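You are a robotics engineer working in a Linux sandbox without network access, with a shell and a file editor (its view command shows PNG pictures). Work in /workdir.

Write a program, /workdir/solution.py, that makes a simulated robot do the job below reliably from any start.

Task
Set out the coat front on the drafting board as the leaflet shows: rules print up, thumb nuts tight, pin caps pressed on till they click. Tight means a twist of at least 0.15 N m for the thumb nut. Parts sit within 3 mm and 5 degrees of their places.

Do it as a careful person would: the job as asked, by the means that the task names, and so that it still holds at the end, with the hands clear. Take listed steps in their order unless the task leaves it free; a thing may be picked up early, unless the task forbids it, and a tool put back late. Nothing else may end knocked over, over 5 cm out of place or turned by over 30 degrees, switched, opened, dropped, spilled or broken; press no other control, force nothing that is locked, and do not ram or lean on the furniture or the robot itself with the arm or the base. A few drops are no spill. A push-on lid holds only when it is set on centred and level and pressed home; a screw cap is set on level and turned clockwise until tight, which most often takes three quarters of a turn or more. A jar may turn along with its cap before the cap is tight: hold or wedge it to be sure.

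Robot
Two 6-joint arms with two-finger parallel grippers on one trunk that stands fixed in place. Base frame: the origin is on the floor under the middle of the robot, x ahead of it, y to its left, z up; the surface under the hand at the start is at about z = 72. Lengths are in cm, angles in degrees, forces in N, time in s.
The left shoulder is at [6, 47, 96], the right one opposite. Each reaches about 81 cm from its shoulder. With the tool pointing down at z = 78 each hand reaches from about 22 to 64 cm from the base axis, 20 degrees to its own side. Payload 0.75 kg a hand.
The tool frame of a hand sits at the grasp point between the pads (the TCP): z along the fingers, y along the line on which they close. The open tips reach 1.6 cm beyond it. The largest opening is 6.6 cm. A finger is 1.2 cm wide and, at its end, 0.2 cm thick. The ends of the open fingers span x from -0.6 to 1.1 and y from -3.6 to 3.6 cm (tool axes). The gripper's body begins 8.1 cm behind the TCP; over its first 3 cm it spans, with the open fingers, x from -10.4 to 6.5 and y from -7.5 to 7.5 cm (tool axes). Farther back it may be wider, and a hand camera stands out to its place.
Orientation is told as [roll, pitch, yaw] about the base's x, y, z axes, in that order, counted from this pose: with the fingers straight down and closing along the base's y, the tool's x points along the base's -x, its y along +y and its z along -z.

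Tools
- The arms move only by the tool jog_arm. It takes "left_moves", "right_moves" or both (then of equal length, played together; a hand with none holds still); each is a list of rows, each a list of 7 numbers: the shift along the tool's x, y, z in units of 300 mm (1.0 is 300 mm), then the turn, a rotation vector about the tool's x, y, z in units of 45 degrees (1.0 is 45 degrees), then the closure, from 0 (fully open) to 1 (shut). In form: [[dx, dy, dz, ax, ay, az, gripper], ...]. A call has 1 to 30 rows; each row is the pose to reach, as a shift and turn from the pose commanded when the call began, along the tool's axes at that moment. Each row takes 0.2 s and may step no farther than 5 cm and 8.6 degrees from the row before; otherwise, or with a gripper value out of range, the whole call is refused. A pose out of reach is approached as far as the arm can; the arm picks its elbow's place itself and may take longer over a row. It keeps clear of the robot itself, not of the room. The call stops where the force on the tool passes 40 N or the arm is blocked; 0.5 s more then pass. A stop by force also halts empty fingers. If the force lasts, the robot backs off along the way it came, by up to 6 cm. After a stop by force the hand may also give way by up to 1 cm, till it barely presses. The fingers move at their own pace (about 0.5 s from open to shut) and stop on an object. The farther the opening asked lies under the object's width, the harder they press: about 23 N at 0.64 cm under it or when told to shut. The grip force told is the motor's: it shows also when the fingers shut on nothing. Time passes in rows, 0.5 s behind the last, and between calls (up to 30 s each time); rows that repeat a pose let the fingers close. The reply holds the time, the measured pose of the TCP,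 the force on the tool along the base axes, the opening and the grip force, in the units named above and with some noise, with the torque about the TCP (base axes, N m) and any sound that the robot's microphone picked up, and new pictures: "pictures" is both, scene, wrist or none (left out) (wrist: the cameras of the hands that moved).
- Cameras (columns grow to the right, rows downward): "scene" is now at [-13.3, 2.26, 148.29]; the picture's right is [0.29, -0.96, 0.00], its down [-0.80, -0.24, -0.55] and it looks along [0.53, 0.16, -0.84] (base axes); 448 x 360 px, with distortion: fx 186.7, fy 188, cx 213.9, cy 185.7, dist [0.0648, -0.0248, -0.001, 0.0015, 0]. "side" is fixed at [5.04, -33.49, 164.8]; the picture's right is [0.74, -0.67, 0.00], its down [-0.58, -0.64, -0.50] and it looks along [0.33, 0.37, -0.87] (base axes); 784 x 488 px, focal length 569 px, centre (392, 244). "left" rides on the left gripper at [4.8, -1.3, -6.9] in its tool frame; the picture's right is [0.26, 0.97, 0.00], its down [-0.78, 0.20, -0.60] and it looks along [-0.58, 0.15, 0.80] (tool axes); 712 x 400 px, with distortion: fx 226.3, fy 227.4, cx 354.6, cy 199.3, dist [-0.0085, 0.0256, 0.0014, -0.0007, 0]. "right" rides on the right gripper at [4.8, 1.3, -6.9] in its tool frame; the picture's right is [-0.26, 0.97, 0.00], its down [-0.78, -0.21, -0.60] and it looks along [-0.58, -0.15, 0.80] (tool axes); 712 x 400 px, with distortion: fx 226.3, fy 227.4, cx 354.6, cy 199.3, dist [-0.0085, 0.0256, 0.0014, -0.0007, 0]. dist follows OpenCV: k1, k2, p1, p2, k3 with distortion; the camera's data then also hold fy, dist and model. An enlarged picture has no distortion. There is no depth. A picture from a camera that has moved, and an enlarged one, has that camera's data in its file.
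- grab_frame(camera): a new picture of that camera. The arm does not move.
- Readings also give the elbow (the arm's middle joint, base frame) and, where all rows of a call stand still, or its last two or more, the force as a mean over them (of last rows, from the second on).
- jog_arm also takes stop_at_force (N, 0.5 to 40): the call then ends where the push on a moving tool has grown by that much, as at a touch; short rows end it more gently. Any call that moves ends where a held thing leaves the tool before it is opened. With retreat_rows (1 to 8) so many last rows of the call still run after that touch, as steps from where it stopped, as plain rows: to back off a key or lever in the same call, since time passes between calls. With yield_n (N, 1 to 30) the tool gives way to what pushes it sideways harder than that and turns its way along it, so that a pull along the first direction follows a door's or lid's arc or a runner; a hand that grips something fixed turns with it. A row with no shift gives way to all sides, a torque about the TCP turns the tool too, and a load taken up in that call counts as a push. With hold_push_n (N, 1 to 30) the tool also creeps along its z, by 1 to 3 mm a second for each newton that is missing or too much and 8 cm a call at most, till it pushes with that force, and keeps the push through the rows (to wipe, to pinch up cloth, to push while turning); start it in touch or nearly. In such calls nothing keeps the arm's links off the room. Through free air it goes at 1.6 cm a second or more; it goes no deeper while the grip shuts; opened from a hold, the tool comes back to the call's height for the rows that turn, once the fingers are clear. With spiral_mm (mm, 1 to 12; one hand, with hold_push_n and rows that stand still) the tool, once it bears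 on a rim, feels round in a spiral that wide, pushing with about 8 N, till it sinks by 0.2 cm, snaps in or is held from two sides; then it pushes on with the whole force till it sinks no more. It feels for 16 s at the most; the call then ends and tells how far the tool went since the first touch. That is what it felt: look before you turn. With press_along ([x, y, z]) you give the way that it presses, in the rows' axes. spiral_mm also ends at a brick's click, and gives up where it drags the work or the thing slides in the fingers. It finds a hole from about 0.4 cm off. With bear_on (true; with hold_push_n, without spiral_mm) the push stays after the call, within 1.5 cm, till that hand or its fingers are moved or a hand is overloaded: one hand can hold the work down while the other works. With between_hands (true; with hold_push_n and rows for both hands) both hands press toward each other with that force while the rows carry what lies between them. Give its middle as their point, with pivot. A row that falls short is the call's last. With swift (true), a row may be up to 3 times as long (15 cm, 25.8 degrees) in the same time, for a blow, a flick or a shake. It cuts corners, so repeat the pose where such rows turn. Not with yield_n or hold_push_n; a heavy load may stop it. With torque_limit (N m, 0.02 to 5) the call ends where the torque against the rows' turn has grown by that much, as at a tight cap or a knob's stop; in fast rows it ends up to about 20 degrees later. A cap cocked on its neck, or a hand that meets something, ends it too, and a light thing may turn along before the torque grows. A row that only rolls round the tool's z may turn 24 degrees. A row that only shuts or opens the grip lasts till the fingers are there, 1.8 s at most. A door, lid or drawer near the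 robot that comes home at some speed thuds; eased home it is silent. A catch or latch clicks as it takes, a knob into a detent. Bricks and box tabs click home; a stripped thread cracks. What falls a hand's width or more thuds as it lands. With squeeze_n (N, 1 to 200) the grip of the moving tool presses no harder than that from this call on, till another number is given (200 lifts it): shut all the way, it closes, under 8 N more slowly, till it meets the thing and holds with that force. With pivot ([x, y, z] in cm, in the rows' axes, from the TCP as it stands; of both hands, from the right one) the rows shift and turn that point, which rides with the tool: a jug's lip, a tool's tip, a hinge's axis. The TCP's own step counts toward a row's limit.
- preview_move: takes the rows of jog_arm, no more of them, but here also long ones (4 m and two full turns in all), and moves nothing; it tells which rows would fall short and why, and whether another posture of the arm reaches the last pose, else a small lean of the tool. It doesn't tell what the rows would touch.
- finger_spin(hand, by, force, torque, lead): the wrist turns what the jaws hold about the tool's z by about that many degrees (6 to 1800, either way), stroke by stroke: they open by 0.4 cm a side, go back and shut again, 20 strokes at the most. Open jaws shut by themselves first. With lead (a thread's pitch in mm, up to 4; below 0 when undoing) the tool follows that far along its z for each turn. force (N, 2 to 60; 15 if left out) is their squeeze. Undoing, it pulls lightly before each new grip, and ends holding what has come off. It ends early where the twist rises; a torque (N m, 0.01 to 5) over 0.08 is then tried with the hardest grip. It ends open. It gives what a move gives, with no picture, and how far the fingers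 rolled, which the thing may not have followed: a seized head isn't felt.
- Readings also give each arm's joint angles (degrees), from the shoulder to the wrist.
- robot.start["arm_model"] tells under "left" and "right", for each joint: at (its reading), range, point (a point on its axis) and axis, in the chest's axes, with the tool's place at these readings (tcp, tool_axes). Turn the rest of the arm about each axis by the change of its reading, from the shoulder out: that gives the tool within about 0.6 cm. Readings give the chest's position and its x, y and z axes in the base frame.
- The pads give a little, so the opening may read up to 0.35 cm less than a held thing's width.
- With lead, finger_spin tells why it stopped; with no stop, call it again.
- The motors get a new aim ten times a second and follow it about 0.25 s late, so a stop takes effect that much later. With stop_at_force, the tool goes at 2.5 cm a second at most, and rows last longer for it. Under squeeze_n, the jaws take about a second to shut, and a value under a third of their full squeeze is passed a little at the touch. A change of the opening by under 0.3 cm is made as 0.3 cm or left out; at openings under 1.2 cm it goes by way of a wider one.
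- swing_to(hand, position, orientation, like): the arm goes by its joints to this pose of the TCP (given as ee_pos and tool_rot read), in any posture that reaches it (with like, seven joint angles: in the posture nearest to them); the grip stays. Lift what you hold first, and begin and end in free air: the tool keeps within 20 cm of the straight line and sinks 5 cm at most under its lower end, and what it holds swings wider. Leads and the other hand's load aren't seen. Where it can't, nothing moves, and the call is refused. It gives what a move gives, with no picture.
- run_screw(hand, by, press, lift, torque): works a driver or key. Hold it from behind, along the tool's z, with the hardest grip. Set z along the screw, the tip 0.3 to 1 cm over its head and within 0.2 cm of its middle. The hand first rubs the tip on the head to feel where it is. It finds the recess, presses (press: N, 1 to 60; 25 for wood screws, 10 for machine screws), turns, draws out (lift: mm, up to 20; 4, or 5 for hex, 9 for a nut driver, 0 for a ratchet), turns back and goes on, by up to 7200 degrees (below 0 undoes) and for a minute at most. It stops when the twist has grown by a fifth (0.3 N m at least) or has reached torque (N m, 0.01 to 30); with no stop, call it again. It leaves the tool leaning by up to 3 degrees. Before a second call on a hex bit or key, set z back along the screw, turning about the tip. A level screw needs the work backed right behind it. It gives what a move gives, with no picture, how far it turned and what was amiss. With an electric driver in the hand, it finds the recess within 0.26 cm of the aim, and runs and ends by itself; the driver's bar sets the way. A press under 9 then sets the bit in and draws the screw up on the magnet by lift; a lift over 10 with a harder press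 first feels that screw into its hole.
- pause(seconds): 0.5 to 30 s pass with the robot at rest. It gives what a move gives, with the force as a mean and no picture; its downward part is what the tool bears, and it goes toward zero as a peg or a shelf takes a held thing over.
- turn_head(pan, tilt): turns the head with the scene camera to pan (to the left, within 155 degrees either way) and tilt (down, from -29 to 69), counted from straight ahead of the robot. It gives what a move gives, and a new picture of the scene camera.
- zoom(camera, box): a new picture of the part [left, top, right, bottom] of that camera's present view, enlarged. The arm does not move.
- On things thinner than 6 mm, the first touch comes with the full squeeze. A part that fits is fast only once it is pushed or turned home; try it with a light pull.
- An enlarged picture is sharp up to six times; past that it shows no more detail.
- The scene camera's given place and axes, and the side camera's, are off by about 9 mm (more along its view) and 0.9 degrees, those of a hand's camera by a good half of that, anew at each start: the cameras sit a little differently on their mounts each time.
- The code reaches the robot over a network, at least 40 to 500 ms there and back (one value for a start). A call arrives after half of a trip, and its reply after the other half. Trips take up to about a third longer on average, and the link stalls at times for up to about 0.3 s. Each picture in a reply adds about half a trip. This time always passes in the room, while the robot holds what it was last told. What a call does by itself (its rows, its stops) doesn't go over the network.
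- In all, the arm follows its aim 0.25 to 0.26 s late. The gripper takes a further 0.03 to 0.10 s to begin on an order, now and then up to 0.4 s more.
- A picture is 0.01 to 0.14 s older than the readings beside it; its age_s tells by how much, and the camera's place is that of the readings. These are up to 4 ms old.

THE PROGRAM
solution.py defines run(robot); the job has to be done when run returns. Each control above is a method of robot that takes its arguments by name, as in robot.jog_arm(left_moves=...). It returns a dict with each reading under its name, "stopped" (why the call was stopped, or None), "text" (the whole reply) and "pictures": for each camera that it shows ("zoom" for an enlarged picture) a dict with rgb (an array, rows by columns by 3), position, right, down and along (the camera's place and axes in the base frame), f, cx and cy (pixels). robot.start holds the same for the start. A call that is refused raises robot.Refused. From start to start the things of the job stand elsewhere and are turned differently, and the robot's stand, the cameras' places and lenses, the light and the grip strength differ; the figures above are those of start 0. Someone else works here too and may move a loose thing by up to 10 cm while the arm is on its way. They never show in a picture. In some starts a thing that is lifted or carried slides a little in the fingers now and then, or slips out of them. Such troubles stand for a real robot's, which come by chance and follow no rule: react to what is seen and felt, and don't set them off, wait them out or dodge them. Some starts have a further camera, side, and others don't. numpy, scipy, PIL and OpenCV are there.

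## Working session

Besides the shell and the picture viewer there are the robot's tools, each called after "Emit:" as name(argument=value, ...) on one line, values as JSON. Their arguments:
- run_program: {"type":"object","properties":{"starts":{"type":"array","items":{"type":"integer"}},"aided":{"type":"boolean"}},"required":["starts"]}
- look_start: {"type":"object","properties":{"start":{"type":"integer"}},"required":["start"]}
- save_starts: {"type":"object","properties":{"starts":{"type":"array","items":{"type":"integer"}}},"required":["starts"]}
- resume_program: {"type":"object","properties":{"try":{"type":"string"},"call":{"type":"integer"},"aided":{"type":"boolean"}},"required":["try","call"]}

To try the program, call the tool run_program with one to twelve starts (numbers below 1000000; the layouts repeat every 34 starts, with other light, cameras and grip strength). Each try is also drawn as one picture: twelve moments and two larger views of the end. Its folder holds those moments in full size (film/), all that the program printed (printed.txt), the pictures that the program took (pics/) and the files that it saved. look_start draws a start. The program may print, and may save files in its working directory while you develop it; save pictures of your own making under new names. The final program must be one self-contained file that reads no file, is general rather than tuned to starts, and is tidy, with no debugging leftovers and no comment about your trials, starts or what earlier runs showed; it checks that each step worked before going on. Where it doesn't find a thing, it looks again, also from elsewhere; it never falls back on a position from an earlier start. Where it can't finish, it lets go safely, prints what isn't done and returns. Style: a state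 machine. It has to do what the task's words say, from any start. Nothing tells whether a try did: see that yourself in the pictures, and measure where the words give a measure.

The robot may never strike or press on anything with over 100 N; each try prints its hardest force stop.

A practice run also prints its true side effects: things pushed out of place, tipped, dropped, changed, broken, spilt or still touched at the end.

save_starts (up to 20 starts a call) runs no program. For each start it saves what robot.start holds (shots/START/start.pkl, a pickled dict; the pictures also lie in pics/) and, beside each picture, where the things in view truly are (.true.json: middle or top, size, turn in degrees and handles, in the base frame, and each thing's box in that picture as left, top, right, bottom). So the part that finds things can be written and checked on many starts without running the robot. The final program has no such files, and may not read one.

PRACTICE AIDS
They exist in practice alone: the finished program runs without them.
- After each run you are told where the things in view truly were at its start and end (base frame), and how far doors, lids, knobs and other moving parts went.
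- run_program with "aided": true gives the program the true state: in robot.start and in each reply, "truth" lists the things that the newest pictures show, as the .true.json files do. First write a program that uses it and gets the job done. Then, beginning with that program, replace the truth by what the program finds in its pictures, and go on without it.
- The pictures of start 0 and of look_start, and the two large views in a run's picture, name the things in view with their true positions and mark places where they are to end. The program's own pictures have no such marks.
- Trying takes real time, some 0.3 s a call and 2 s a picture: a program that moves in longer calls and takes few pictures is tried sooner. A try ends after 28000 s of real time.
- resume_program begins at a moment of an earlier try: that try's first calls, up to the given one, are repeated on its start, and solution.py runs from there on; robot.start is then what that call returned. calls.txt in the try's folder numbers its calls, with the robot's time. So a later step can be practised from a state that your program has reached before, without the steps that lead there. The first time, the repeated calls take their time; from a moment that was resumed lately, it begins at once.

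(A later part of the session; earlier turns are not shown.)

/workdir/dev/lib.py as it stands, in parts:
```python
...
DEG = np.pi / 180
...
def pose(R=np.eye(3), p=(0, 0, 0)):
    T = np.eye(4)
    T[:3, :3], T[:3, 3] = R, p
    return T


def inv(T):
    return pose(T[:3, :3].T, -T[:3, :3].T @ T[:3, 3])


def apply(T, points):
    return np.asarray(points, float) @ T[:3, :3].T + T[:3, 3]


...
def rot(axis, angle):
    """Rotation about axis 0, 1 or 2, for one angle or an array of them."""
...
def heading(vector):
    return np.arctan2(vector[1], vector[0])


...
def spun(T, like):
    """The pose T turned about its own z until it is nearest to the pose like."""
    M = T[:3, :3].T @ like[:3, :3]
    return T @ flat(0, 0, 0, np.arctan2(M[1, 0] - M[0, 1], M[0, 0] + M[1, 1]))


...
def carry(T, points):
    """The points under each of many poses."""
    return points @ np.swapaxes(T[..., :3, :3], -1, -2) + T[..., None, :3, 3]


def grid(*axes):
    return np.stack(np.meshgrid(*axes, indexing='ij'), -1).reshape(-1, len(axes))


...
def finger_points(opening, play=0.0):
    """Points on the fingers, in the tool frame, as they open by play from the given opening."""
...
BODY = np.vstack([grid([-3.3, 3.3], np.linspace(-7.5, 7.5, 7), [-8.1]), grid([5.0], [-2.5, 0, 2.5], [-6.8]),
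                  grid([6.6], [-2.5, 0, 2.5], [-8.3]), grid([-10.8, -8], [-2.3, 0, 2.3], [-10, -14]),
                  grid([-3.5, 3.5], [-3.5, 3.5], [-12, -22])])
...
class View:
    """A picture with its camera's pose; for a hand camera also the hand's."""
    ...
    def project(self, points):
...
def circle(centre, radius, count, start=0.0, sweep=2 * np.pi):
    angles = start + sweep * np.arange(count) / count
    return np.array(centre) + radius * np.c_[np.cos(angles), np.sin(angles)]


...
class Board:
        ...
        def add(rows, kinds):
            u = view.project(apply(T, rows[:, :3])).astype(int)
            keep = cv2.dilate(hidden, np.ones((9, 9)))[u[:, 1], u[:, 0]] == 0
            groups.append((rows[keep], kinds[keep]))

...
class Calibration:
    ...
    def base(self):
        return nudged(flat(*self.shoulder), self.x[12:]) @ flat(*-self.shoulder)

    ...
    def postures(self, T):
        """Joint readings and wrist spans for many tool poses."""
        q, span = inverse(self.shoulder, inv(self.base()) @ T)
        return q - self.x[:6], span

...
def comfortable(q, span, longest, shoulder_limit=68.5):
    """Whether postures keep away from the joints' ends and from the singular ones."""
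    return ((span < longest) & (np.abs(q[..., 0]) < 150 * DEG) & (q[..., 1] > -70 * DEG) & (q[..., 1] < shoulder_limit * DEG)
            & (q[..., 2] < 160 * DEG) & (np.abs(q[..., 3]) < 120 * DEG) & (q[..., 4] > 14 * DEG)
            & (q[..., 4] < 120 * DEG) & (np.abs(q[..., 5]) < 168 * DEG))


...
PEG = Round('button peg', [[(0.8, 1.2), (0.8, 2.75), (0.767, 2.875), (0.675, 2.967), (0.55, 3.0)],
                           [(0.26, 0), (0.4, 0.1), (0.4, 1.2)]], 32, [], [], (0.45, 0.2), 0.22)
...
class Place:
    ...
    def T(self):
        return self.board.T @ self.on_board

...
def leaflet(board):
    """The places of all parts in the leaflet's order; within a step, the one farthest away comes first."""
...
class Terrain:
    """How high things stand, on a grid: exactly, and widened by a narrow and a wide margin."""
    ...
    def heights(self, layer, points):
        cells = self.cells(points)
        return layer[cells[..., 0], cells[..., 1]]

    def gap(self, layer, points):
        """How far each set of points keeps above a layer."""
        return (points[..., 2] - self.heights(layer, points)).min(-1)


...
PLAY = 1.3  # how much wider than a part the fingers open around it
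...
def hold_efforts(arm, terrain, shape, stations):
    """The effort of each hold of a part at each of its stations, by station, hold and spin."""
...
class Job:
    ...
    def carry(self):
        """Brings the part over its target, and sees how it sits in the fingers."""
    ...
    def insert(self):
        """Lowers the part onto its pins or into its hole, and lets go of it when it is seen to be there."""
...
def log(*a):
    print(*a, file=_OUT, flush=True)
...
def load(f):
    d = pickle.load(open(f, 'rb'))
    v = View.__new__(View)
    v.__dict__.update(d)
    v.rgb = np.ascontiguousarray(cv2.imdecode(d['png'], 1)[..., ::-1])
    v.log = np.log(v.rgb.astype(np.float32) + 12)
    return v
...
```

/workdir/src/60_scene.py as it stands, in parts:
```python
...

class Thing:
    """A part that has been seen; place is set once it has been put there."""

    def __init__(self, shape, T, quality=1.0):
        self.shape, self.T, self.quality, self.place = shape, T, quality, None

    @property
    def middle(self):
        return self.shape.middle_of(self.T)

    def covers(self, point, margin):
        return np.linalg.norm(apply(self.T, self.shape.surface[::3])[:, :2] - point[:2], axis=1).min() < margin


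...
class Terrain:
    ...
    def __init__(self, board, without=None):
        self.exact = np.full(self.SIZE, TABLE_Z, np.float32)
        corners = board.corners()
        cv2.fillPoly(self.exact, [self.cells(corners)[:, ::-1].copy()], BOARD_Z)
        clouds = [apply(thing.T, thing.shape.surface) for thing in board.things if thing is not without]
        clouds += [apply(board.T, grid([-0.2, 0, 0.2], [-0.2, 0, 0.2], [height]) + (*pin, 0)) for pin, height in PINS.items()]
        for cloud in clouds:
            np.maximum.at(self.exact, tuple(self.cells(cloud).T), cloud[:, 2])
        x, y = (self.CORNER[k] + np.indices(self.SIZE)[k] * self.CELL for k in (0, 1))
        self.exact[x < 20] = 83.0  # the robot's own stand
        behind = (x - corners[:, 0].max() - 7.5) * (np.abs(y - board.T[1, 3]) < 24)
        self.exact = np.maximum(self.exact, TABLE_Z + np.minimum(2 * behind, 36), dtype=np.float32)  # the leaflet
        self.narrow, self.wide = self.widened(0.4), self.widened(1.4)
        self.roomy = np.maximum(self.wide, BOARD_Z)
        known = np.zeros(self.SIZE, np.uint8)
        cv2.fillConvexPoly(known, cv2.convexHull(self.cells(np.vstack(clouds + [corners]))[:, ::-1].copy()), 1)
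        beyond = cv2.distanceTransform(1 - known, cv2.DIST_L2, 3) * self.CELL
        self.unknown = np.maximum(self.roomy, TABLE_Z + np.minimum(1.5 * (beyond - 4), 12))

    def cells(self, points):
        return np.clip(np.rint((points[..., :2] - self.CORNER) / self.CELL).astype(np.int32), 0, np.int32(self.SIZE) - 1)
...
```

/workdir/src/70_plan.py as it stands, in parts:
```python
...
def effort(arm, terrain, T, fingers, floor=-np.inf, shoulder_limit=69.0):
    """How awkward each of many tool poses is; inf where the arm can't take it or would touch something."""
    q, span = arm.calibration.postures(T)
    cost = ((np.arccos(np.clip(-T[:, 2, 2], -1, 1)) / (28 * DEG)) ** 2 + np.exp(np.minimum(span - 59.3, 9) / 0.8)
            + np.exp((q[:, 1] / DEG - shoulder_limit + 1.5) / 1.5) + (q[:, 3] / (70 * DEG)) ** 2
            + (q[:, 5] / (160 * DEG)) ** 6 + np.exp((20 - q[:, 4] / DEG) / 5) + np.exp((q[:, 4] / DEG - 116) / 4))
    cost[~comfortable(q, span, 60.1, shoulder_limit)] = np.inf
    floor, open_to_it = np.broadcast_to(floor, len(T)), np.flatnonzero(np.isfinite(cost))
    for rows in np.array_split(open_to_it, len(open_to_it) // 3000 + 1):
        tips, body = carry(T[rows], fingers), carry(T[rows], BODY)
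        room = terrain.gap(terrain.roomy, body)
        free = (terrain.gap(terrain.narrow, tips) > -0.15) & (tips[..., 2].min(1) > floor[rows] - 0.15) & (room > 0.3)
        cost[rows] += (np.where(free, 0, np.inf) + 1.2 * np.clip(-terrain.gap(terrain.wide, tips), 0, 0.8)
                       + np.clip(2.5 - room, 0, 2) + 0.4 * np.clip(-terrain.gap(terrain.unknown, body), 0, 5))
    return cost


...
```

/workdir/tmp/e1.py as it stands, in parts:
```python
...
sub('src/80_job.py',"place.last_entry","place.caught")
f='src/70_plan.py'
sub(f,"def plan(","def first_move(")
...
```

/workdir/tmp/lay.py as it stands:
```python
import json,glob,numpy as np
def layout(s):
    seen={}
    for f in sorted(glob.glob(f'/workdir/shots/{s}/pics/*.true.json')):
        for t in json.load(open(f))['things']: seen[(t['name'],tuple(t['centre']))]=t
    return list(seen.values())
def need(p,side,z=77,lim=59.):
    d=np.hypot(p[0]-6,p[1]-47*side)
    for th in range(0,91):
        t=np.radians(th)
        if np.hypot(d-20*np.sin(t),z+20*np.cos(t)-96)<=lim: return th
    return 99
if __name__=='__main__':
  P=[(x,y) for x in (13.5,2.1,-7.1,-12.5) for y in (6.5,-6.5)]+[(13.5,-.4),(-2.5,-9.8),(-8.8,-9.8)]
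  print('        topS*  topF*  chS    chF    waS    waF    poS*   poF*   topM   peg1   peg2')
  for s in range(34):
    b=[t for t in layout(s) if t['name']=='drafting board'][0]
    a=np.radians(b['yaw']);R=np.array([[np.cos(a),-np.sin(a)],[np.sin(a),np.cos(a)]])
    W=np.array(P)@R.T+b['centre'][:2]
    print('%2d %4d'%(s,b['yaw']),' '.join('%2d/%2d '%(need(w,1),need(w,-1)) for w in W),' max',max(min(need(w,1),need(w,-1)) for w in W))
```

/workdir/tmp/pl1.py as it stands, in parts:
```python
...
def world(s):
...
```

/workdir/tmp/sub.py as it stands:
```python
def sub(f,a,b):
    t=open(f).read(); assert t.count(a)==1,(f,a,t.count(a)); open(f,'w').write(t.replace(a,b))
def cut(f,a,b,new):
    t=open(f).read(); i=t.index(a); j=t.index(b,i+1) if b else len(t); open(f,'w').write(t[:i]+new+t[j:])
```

```bash
cd /workdir && cat > tmp/pl2.py <<'E'
from pl1 import *
import lib
for s in map(int,sys.argv[1:]):
    board,arms=world(s)
    places=leaflet(board)
    for place in places[:-2]:
        th=min((t for t in board.things if t.shape is place.shape and not t.place),key=lambda t:np.linalg.norm(t.middle-place.T[:3,3]))
        th.T=place.T; th.place=place
    pegs=[t for t in board.things if t.shape is PEG]
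    th=min(pegs,key=lambda t:t.T[2,2])
    print(s,'board',board.T[:2,3],round(heading(board.T[:2,0])/DEG),'peg mid',th.middle,'axis',th.T[:3,2],'other',[t.middle for t in pegs if t is not th],'holes',[p.T[:2,3] for p in places[-2:]])
    terrain=Terrain(board,without=th)
    source=th.T
    if abs(source[2,2])<.97: source=spun(source, pose(rot(2, heading(source[:2, 2])) @ rot(1, np.arccos(source[2, 2]))))
    st=np.array([source]+[p.T for p in places[-2:]])
    for arm in arms:
        c=hold_efforts(arm,terrain,PEG,st).min(-1)
        for k in range(3):
            print('  ',arm.name,k,' '.join('%d:%.0f'%(-180+5*i,v) for i,v in enumerate(c[k]) if np.isfinite(v)))
E
cd /workdir && OFFLINE=1 PYTHONPATH=tmp python3 tmp/pl2.py 10 21 27
```

```text
Traceback (most recent call last):
  File "/workdir/tmp/pl2.py", line 1, in <module>
    from pl1 import *
  File "/workdir/tmp/pl1.py", line 4, in <module>
    from lib import *
  File "/workdir/dev/lib.py", line 4, in <module>
    import cv2
ModuleNotFoundError: No module named 'cv2'
```

```bash
cd /workdir && python3 tmp/pl2.py 10 21 27
```

```text
10 board [46.4 22.4] -91 peg mid [ 27.66 -20.5   73.6 ] axis [-0.07 -1.    0.  ] other [array([27.1,  2. , 74.1])] holes [array([36.76, 31.37]), array([36.65, 25.07])]
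   left 0 
   left 1 -45:6 -40:4 -35:3 -30:2 -25:2 -20:1 -15:1 -10:1 -5:1 0:0 5:1 10:1 15:2 20:3 25:3 30:3 35:4 40:4 45:5 50:6 55:8
   left 2 -45:5 -40:3 -35:2 -30:1 -25:1 -20:1 -15:0 -10:0 -5:0 0:0 5:0 10:0 15:1 20:1 25:1 30:2 35:2 40:3 45:4 50:5 55:7
   right 0 
   right 1 
   right 2 
21 board [38.4 20.3] -88 peg mid [ 27.52 -10.51  72.98] axis [ 0.03  0.98 -0.21] other [array([ 29.6, -20.4,  74.9])] holes [array([28.52, 22.46]), array([28.3 , 28.75])]
   left 0 
   left 1 -40:4 -35:2 -30:1 -25:1 -20:1 -15:0 -10:0 -5:0 0:0 5:0 10:0 15:1 20:1 25:2 30:2 35:3 40:4 45:5 50:7
   left 2 -25:2 -20:1 -15:1 -10:1 -5:1 0:1 5:1 10:2 15:2
   right 0 
   right 1 
   right 2 
27 board [47.  13.4] -90 peg mid [ 27.5  -22.02  72.97] axis [ 0.    0.97 -0.22] other [array([30.3, -9. , 74.9])] holes [array([37.2, 15.9]), array([37.2, 22.2])]
   left 0 
   left 1 -45:5 -40:3 -35:2 -30:1 -25:1 -20:1 -15:0 -10:0 -5:0 0:0 5:0 10:0 15:0 20:1 25:1 30:2 35:2 40:3 45:4 50:5 55:6
   left 2 -45:10 -40:7 -30:2 -25:2 -20:1 -15:1 -10:1 -5:0 0:1 5:1 10:1 15:1 20:2 25:2 30:3 35:3 40:4 45:5 50:6 55:8
   right 0 
   right 1 -45:6 -40:4 -35:4 35:3 40:3 45:4 50:5 55:7
   right 2 
```

```bash
cd /workdir && cat >> tmp/pl2.py <<'E'
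    arm=arms[1]
    T=(source@PEG.holds).reshape(-1,4,4)
    T=T[(T[:,2,2]<-.5)&(np.abs(T[:,2,1])<.12)]
    q,span=arm.calibration.postures(T)
    ok=comfortable(q,span,60.1,69)
    tips,body=carry(T,finger_points(1.5,PLAY)),carry(T,BODY)
    floor=apply(source,PEG.hull)[:,2].min()
    for i in range(0,len(T),2):
        print('   ',T[i,:3,2],T[i,:3,0],ok[i],np.round(q[i]/DEG),'gap %.1f floor %.1f room %.1f'%(terrain.gap(terrain.narrow,tips[i]),tips[i,:,2].min()-floor,terrain.gap(terrain.roomy,body[i])),body[i][np.argmin(body[i][:,2]-terrain.heights(terrain.roomy,body[i]))])
E
python3 tmp/pl2.py 10 | tail -24; ls start0/pics shots/10/pics
```

```text
   right 2 
    [-0.06 -0.82 -0.57] [-0.04 -0.57  0.82] True [ 63.  58.  78. -19.  97. -16.] gap 0.9 floor 0.1 room -7.0 [ 20.86 -10.26  75.99]
    [-0.05 -0.71 -0.71] [-0.05 -0.71  0.71] True [ 61.  51.  86. -17.  85. -17.] gap 0.9 floor 0.1 room -5.4 [ 20.82 -10.82  77.64]
    [-0.04 -0.57 -0.82] [-0.06 -0.82  0.57] True [ 60.  44.  95. -15.  74. -18.] gap 1.0 floor 0.2 room -3.8 [ 20.76 -11.66  79.18]
    [-0.03 -0.42 -0.91] [-0.06 -0.9   0.42] True [ 58.  38. 103. -13.  62. -20.] gap 1.0 floor 0.2 room -2.5 [ 20.68 -12.75  80.54]
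    [-0.02 -0.26 -0.97] [-0.07 -0.96  0.26] True [ 56.  33. 111. -10.  50. -23.] gap 1.1 floor 0.3 room -1.3 [ 20.59 -14.06  81.69]
    [-0.01 -0.09 -1.  ] [-0.07 -0.99  0.09] True [ 53.  28. 118.  -4.  38. -30.] gap 1.2 floor 0.4 room -0.4 [ 20.49 -15.56  82.6 ]
    [ 0.01  0.09 -1.  ] [-0.07 -0.99 -0.09] True [ 49.  25. 125.   7.  26. -43.] gap 1.2 floor 0.4 room -0.3 [ 19.91 -23.74  82.66]
    [ 0.02  0.26 -0.97] [-0.07 -0.96 -0.26] True [ 45.  23. 131.  35.  17. -74.] gap 1.1 floor 0.3 room -1.1 [ 19.81 -25.25  81.86]
    [ 0.03  0.42 -0.91] [-0.06 -0.9  -0.42] True [  40.   23.  137.   84.   18. -127.] gap 1.0 floor 0.2 room -2.2 [ 19.71 -26.6   80.82]
    [ 0.04  0.57 -0.82] [-0.06 -0.82 -0.57] True [  35.   26.  141.  110.   28. -158.] gap 1.0 floor 0.2 room -3.4 [ 19.63 -27.75  79.56]
    [ 0.05  0.71 -0.71] [-0.05 -0.71 -0.71] False [  30.   31.  143.  118.   42. -172.] gap 0.9 floor 0.1 room -4.9 [ 19.57 -28.67  78.11]
    [ 0.06  0.82 -0.57] [-0.04 -0.57 -0.82] False [ 25.  38. 143. 119.  56. 179.] gap 0.9 floor 0.1 room -6.5 [ 19.52 -29.32  76.53]
    [ 0.05  0.76 -0.64] [0.04 0.64 0.77] True [ 26.  35. 143. 119.  49.   1.] gap 0.9 floor 0.1 room -6.2 [ 19.51 -29.45  76.83]
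    [ 0.04  0.64 -0.77] [0.05 0.76 0.64] True [ 31.  29. 142. 116.  36.  12.] gap 1.0 floor 0.2 room -4.6 [ 19.56 -28.74  78.43]
    [ 0.03  0.5  -0.87] [0.06 0.86 0.5 ] True [ 37.  25. 140. 102.  23.  32.] gap 1.0 floor 0.2 room -3.1 [ 19.63 -27.77  79.88]
    [ 0.02  0.34 -0.94] [0.07 0.94 0.34] True [ 42.  23. 135.  63.  16.  76.] gap 1.1 floor 0.3 room -1.9 [ 19.72 -26.57  81.14]
    [ 0.01  0.17 -0.98] [0.07 0.98 0.17] True [ 46.  23. 130.  19.  20. 123.] gap 1.2 floor 0.4 room -0.8 [ 19.81 -25.16  82.18]
    [-0.  0. -1.] [0.07 1.   0.  ] True [ 50.  26. 123.   0.  31. 144.] gap 1.2 floor 0.5 room -0.1 [ 19.92 -23.6   82.95]
    [-0.01 -0.17 -0.98] [ 0.07  0.98 -0.17] True [ 54.  29. 116.  -8.  43. 154.] gap 1.2 floor 0.4 room -0.7 [ 20.49 -15.44  82.29]
    [-0.02 -0.34 -0.94] [ 0.07  0.94 -0.34] True [ 56.  34. 108. -12.  56. 159.] gap 1.1 floor 0.3 room -1.6 [ 20.59 -14.    81.37]
    [-0.03 -0.5  -0.87] [ 0.06  0.86 -0.5 ] True [ 59.  40. 100. -14.  68. 161.] gap 1.0 floor 0.2 room -2.8 [ 20.68 -12.75  80.21]
    [-0.04 -0.64 -0.77] [ 0.05  0.76 -0.64] True [ 60.  46.  92. -16.  79. 163.] gap 1.0 floor 0.2 room -4.1 [ 20.75 -11.71  78.85]
    [-0.05 -0.76 -0.64] [ 0.04  0.64 -0.77] True [ 62.  53.  83. -18.  91. 164.] gap 0.9 floor 0.1 room -5.7 [ 20.81 -10.93  77.33]
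shots/10/pics:
000_left.json
000_left.png
000_left.true.json
000_right.json
000_right.png
000_right.true.json
000_scene.json
000_scene.png
000_scene.true.json
000_side.json
000_side.png
000_side.true.json

start0/pics:
000_left.json
000_left.png
000_right.json
000_right.png
000_scene.json
000_scene.png
000_side.json
000_side.png
```

```bash
cd /workdir && cat > tmp/st1.py <<'E'
import sys,os
os.environ['OFFLINE']='1'
sys.path[:0]=['dev','tmp']
from lib import *
ims=[]
for s in (10,27):
    st=pickle.load(open(f'shots/{s}/start.pkl','rb'))
    v=View(st['pictures']['side']); v.camera=v.told
    im=cv2.resize(v.rgb[...,::-1],None,fx=1.25,fy=1.25)
    for z,col in ((72,(0,255,0)),(83,(0,0,255))):
        for x in (20,):
            u=v.project(np.array([[x,y,z] for y in np.arange(-60,61,5.)]))*1.25
            for a in u: cv2.circle(im,tuple(int(k) for k in a),2,col,-1)
    ims.append(im)
cv2.imwrite('tmp/m1.png',np.vstack(ims))
E
python3 tmp/st1.py
```

```text
(no output)
```

View /workdir/tmp/m1.png

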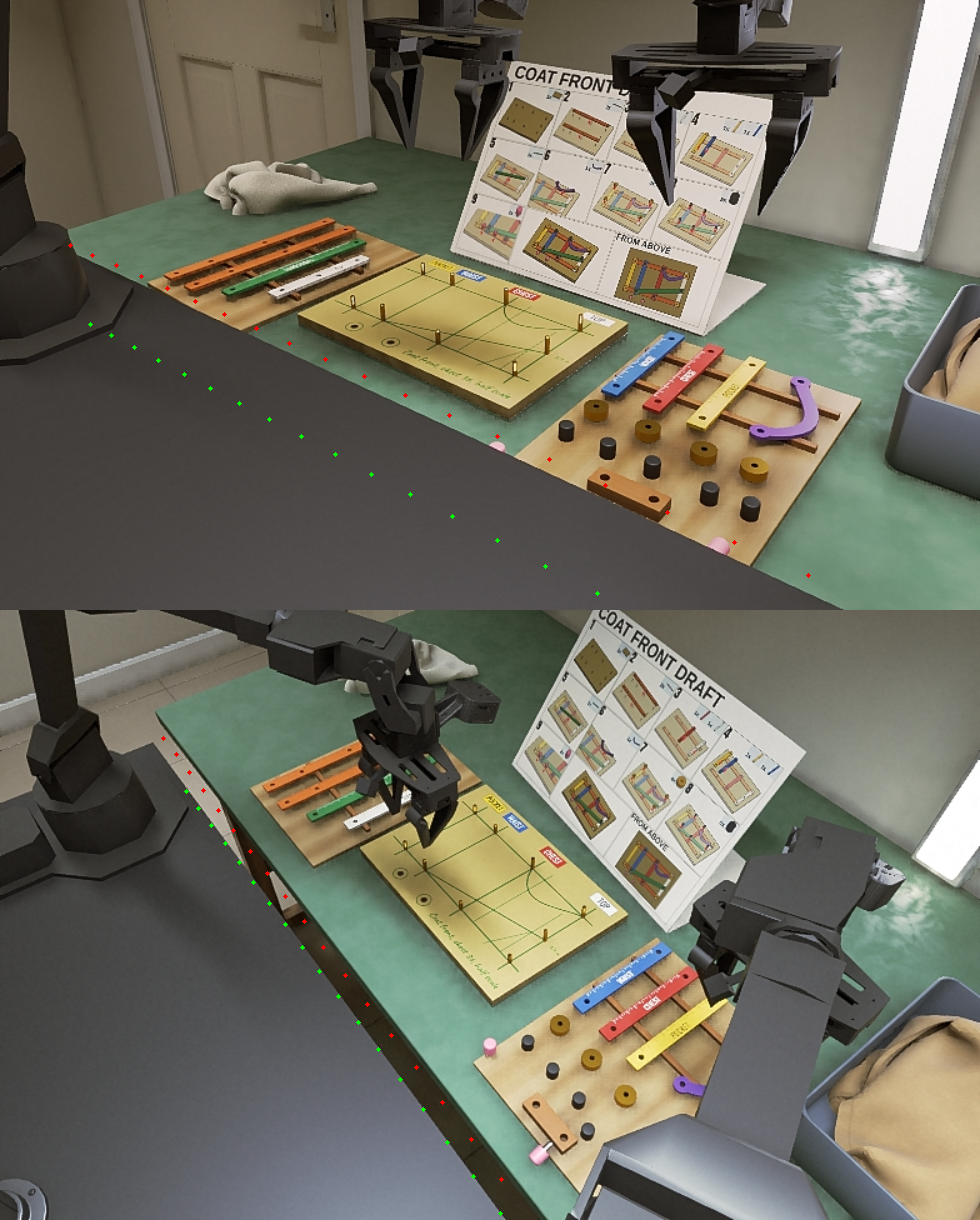

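```bash
cd /workdir && cat > tmp/st2.py <<'E'
import sys,os
os.environ['OFFLINE']='1'
sys.path[:0]=['dev','tmp']
from lib import *
xs,zs=np.arange(10,26,.25),np.arange(70,96,.25)
acc=np.zeros((len(xs),len(zs))); n=0
for s in range(34):
    st=pickle.load(open(f'shots/{s}/start.pkl','rb'))
    for cam in ('side','scene'):
        if cam not in st['pictures']: continue
        v=View(st['pictures'][cam]); v.camera=v.told
        g=cv2.GaussianBlur(v.log.mean(-1),(0,0),1.5)
        P=grid(xs,np.arange(-36,37,3.),zs).reshape(len(xs),-1,len(zs),3)
        u=v.project(P.reshape(-1,3)); u2=v.project(P.reshape(-1,3)+[.6,0,0])
        ins=(u>2).all(1)&(u<np.array(g.shape[::-1])-3).all(1)&(u2>2).all(1)&(u2<np.array(g.shape[::-1])-3).all(1)
        f=lambda u:g[np.clip(u[:,1].astype(int),0,g.shape[0]-1),np.clip(u[:,0].astype(int),0,g.shape[1]-1)]
        d=(np.clip(f(u2)-f(u),-.2,.2)*ins).reshape(P.shape[:3]).sum(1)/(ins.reshape(P.shape[:3]).sum(1)+3)
        if cam=='side': acc+=d; n+=1
i,j=np.unravel_index(acc.argmax(),acc.shape); print(n,xs[i]+.3,zs[j],acc.max()/n)
cv2.imwrite('tmp/m1.png',cv2.resize(np.clip(acc.T[::-1]/acc.max()*255,0,255).astype(np.uint8),None,fx=4,fy=4))
E
python3 tmp/st2.py
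```

```text
34 23.55 73.0 0.05528514414677002
```

```bash
cd /workdir && cat >> tmp/st2.py <<'E'
a=acc.copy(); a[:,zs<76]=0
for k in range(4):
    i,j=np.unravel_index(a.argmax(),a.shape); print(xs[i]+.3,zs[j],a.max()/n); a[max(i-4,0):i+5,max(j-6,0):j+7]=0
E
python3 tmp/st2.py
```

```text
34 23.55 73.0 0.05528514414677002
21.05 81.0 0.04462532842330908
21.8 82.75 0.04287315840228337
18.05 79.0 0.03893716545976317
22.3 79.5 0.03822676656888956
```

View /workdir/tmp/m1.png

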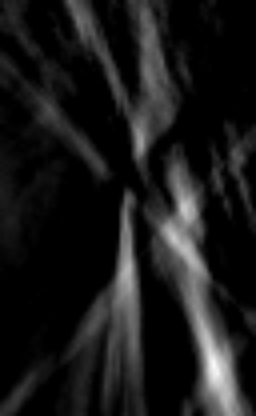

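```bash
cd /workdir && sed -i 's/u=v.project(P.reshape(-1,3)); u2=v.project(P.reshape(-1,3)+\[.6,0,0\])/u=v.project(P.reshape(-1,3)-[.4,0,0]); u2=v.project(P.reshape(-1,3)+[.4,0,0])/; s/np.clip(f(u2)-f(u),-.2,.2)/np.clip(abs(f(u2)-f(u)),0,.25)/; s/xs\[i\]+.3/xs[i]/g' tmp/st2.py && python3 tmp/st2.py; grep -n "stand" src/*.py | cut -c1-160; python3 - <<'E'
import json,glob
for s in (0,10):
    names={t['name'] for f in glob.glob(f'/workdir/shots/{s}/pics/*.true.json') for t in json.load(open(f))['things']}
    print(names)
E
```

```text
34 18.0 84.0 0.15005220820639711
18.0 84.0 0.15005220820639711
18.25 82.25 0.12900189889558245
18.5 85.75 0.12309877954273862
18.25 87.5 0.11605671720704706
src/60_scene.py:4:# The scene: where the parts are, where they belong, and what stands in the way
src/60_scene.py:71:    """How high things stand, on a grid: exactly, and widened by a narrow and a wide margin."""
src/60_scene.py:83:        self.exact[x < 20] = 83.0  # the robot's own stand
src/80_job.py:8:TRAY_TOP = 74.5  # nothing on a tray but its parts stands higher
src/80_job.py:188:        """Shuts the fingers, which stand around a thing at the pose grasp; False if they don't find it."""
src/80_job.py:388:            stands_high = thing.middle[2] > BOARD_Z + 0.6
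src/80_job.py:389:            return np.linalg.norm(thing.middle - place.T[:3, 3]) + 50 * (thing.quality < SURE) - 25 * stands_high
{'armhole template', 'lapel rule', 'drafting board', 'chest line rule', 'button peg', 'waist line rule', 'thumb nut', 'pocket line rule', 'long drafting rule', 'top line rule', 'pin cap'}
{'armhole template', 'lapel rule', 'drafting board', 'chest line rule', 'button peg', 'waist line rule', 'thumb nut', 'pocket line rule', 'long drafting rule', 'top line rule', 'pin cap'}
```

View /workdir/tmp/m1.png

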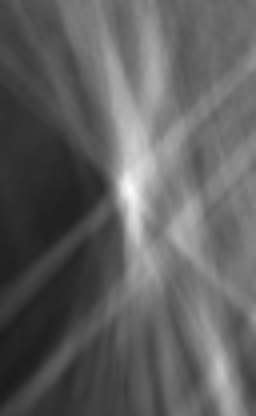

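```bash
cd /workdir && cat > tmp/e2.py <<'E'
import sys; sys.path.insert(0,'tmp')
from sub import *
f='src/60_scene.py'
sub(f,"        self.exact[x < 20] = 83.0  # the robot's own stand\n","")
sub(f,"np.minimum(1.5 * (beyond - 4), 12))\n","np.minimum(1.5 * (beyond - 4), 12))\n        self.unknown[x < STAND[0] + 2.5] = STAND[1]\n")
sub(f,"class Thing:","STAND = (18.0, 84.0)  # x and z of the front edge of the robot's own stand\n\n\nclass Thing:")
f='src/70_plan.py'
sub(f,"""& (room > 0.3)
""","""& (room > 0.3)
        free &= (apply(inv(arm.calibration.base()), body)[..., ::2] > np.add(STAND, 0.8)).any(2).all(1)
""")
E
python3 tmp/e2.py && python3 build.py && (timeout 500 python3 tmp/pl1.py 2 3 10 19 21 > tmp/a.txt & timeout 500 python3 tmp/pl1.py 26 27 28 30 4 > tmp/b.txt; wait; cat tmp/a.txt tmp/b.txt | awk '{printf "%s ",$1; for(i=NF-3;i<=NF;i++) printf "%s ",$i; print ""}'); python3 tmp/pl2.py 4 | head -7; grep "^4 " tmp/b.txt
```

```text
2054 lines
2 cap:2R10 peg:12R55 peg:1R0 8s 
3 cap:3R0L0 peg:1L5 peg:28R50L50 10s 
10 cap:5R-15L0 peg:0L0 peg:15R55L0 7s 
19 cap:2R20 peg:4L30 peg:13R55 13s 
21 cap:4R0L0 peg:16L0L50 peg:4R-5L-5 9s 
26 cap:4R5L0 peg:1L0 peg:13R55L-5 7s 
27 cap:4R0L5 peg:0L10 peg:17R10L55L-5 12s 
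28 cap:3R0L0 peg:4R0L0 peg:18R-10L50 11s 
30 cap:4R10L0 peg:13L0L50 peg:4R-10L-5 9s 
4 cap:4R30 peg:6L40 peg:NONE 13s 
4 board [55.8 11.7] 84 peg mid [ 36.44 -31.25  73.18] axis [ 0.06 -0.91  0.41] other [array([ 40.1, -12.6,  74.9])] holes [array([65.28,  8.19]), array([64.63,  1.92])]
   left 0 
   left 1 -40:6 -35:8 40:3 50:7
   left 2 
   right 0 -105:6 -100:4 -95:3 -90:2 -85:2 -80:1 -75:1 -70:1 -65:1 -60:2 -55:2 -50:3 -45:3 -40:4 -35:4 -30:5 -25:6 -20:8 -15:9 25:7 30:5 35:4 40:4 45:3 50:2 55:1 60:1 65:1 70:2 75:2 80:2 85:3 90:3 95:4 100:4 105:5 110:6 115:8
   right 1 
   right 2 
4 lon:NONE lon:2L-5 top:1L-5 che:5R10L5 wai:6R15L15 poc:5R20 lap:2L5 arm:4R5L10 nut:6R5L15/90 nut:10R40/30 nut:5R5L15/180 nut:3R20/70 cap:NONE cap:8R5L35 cap:5R20L0 cap:5R20L0 cap:4R30 peg:6L40 peg:NONE 13s
```

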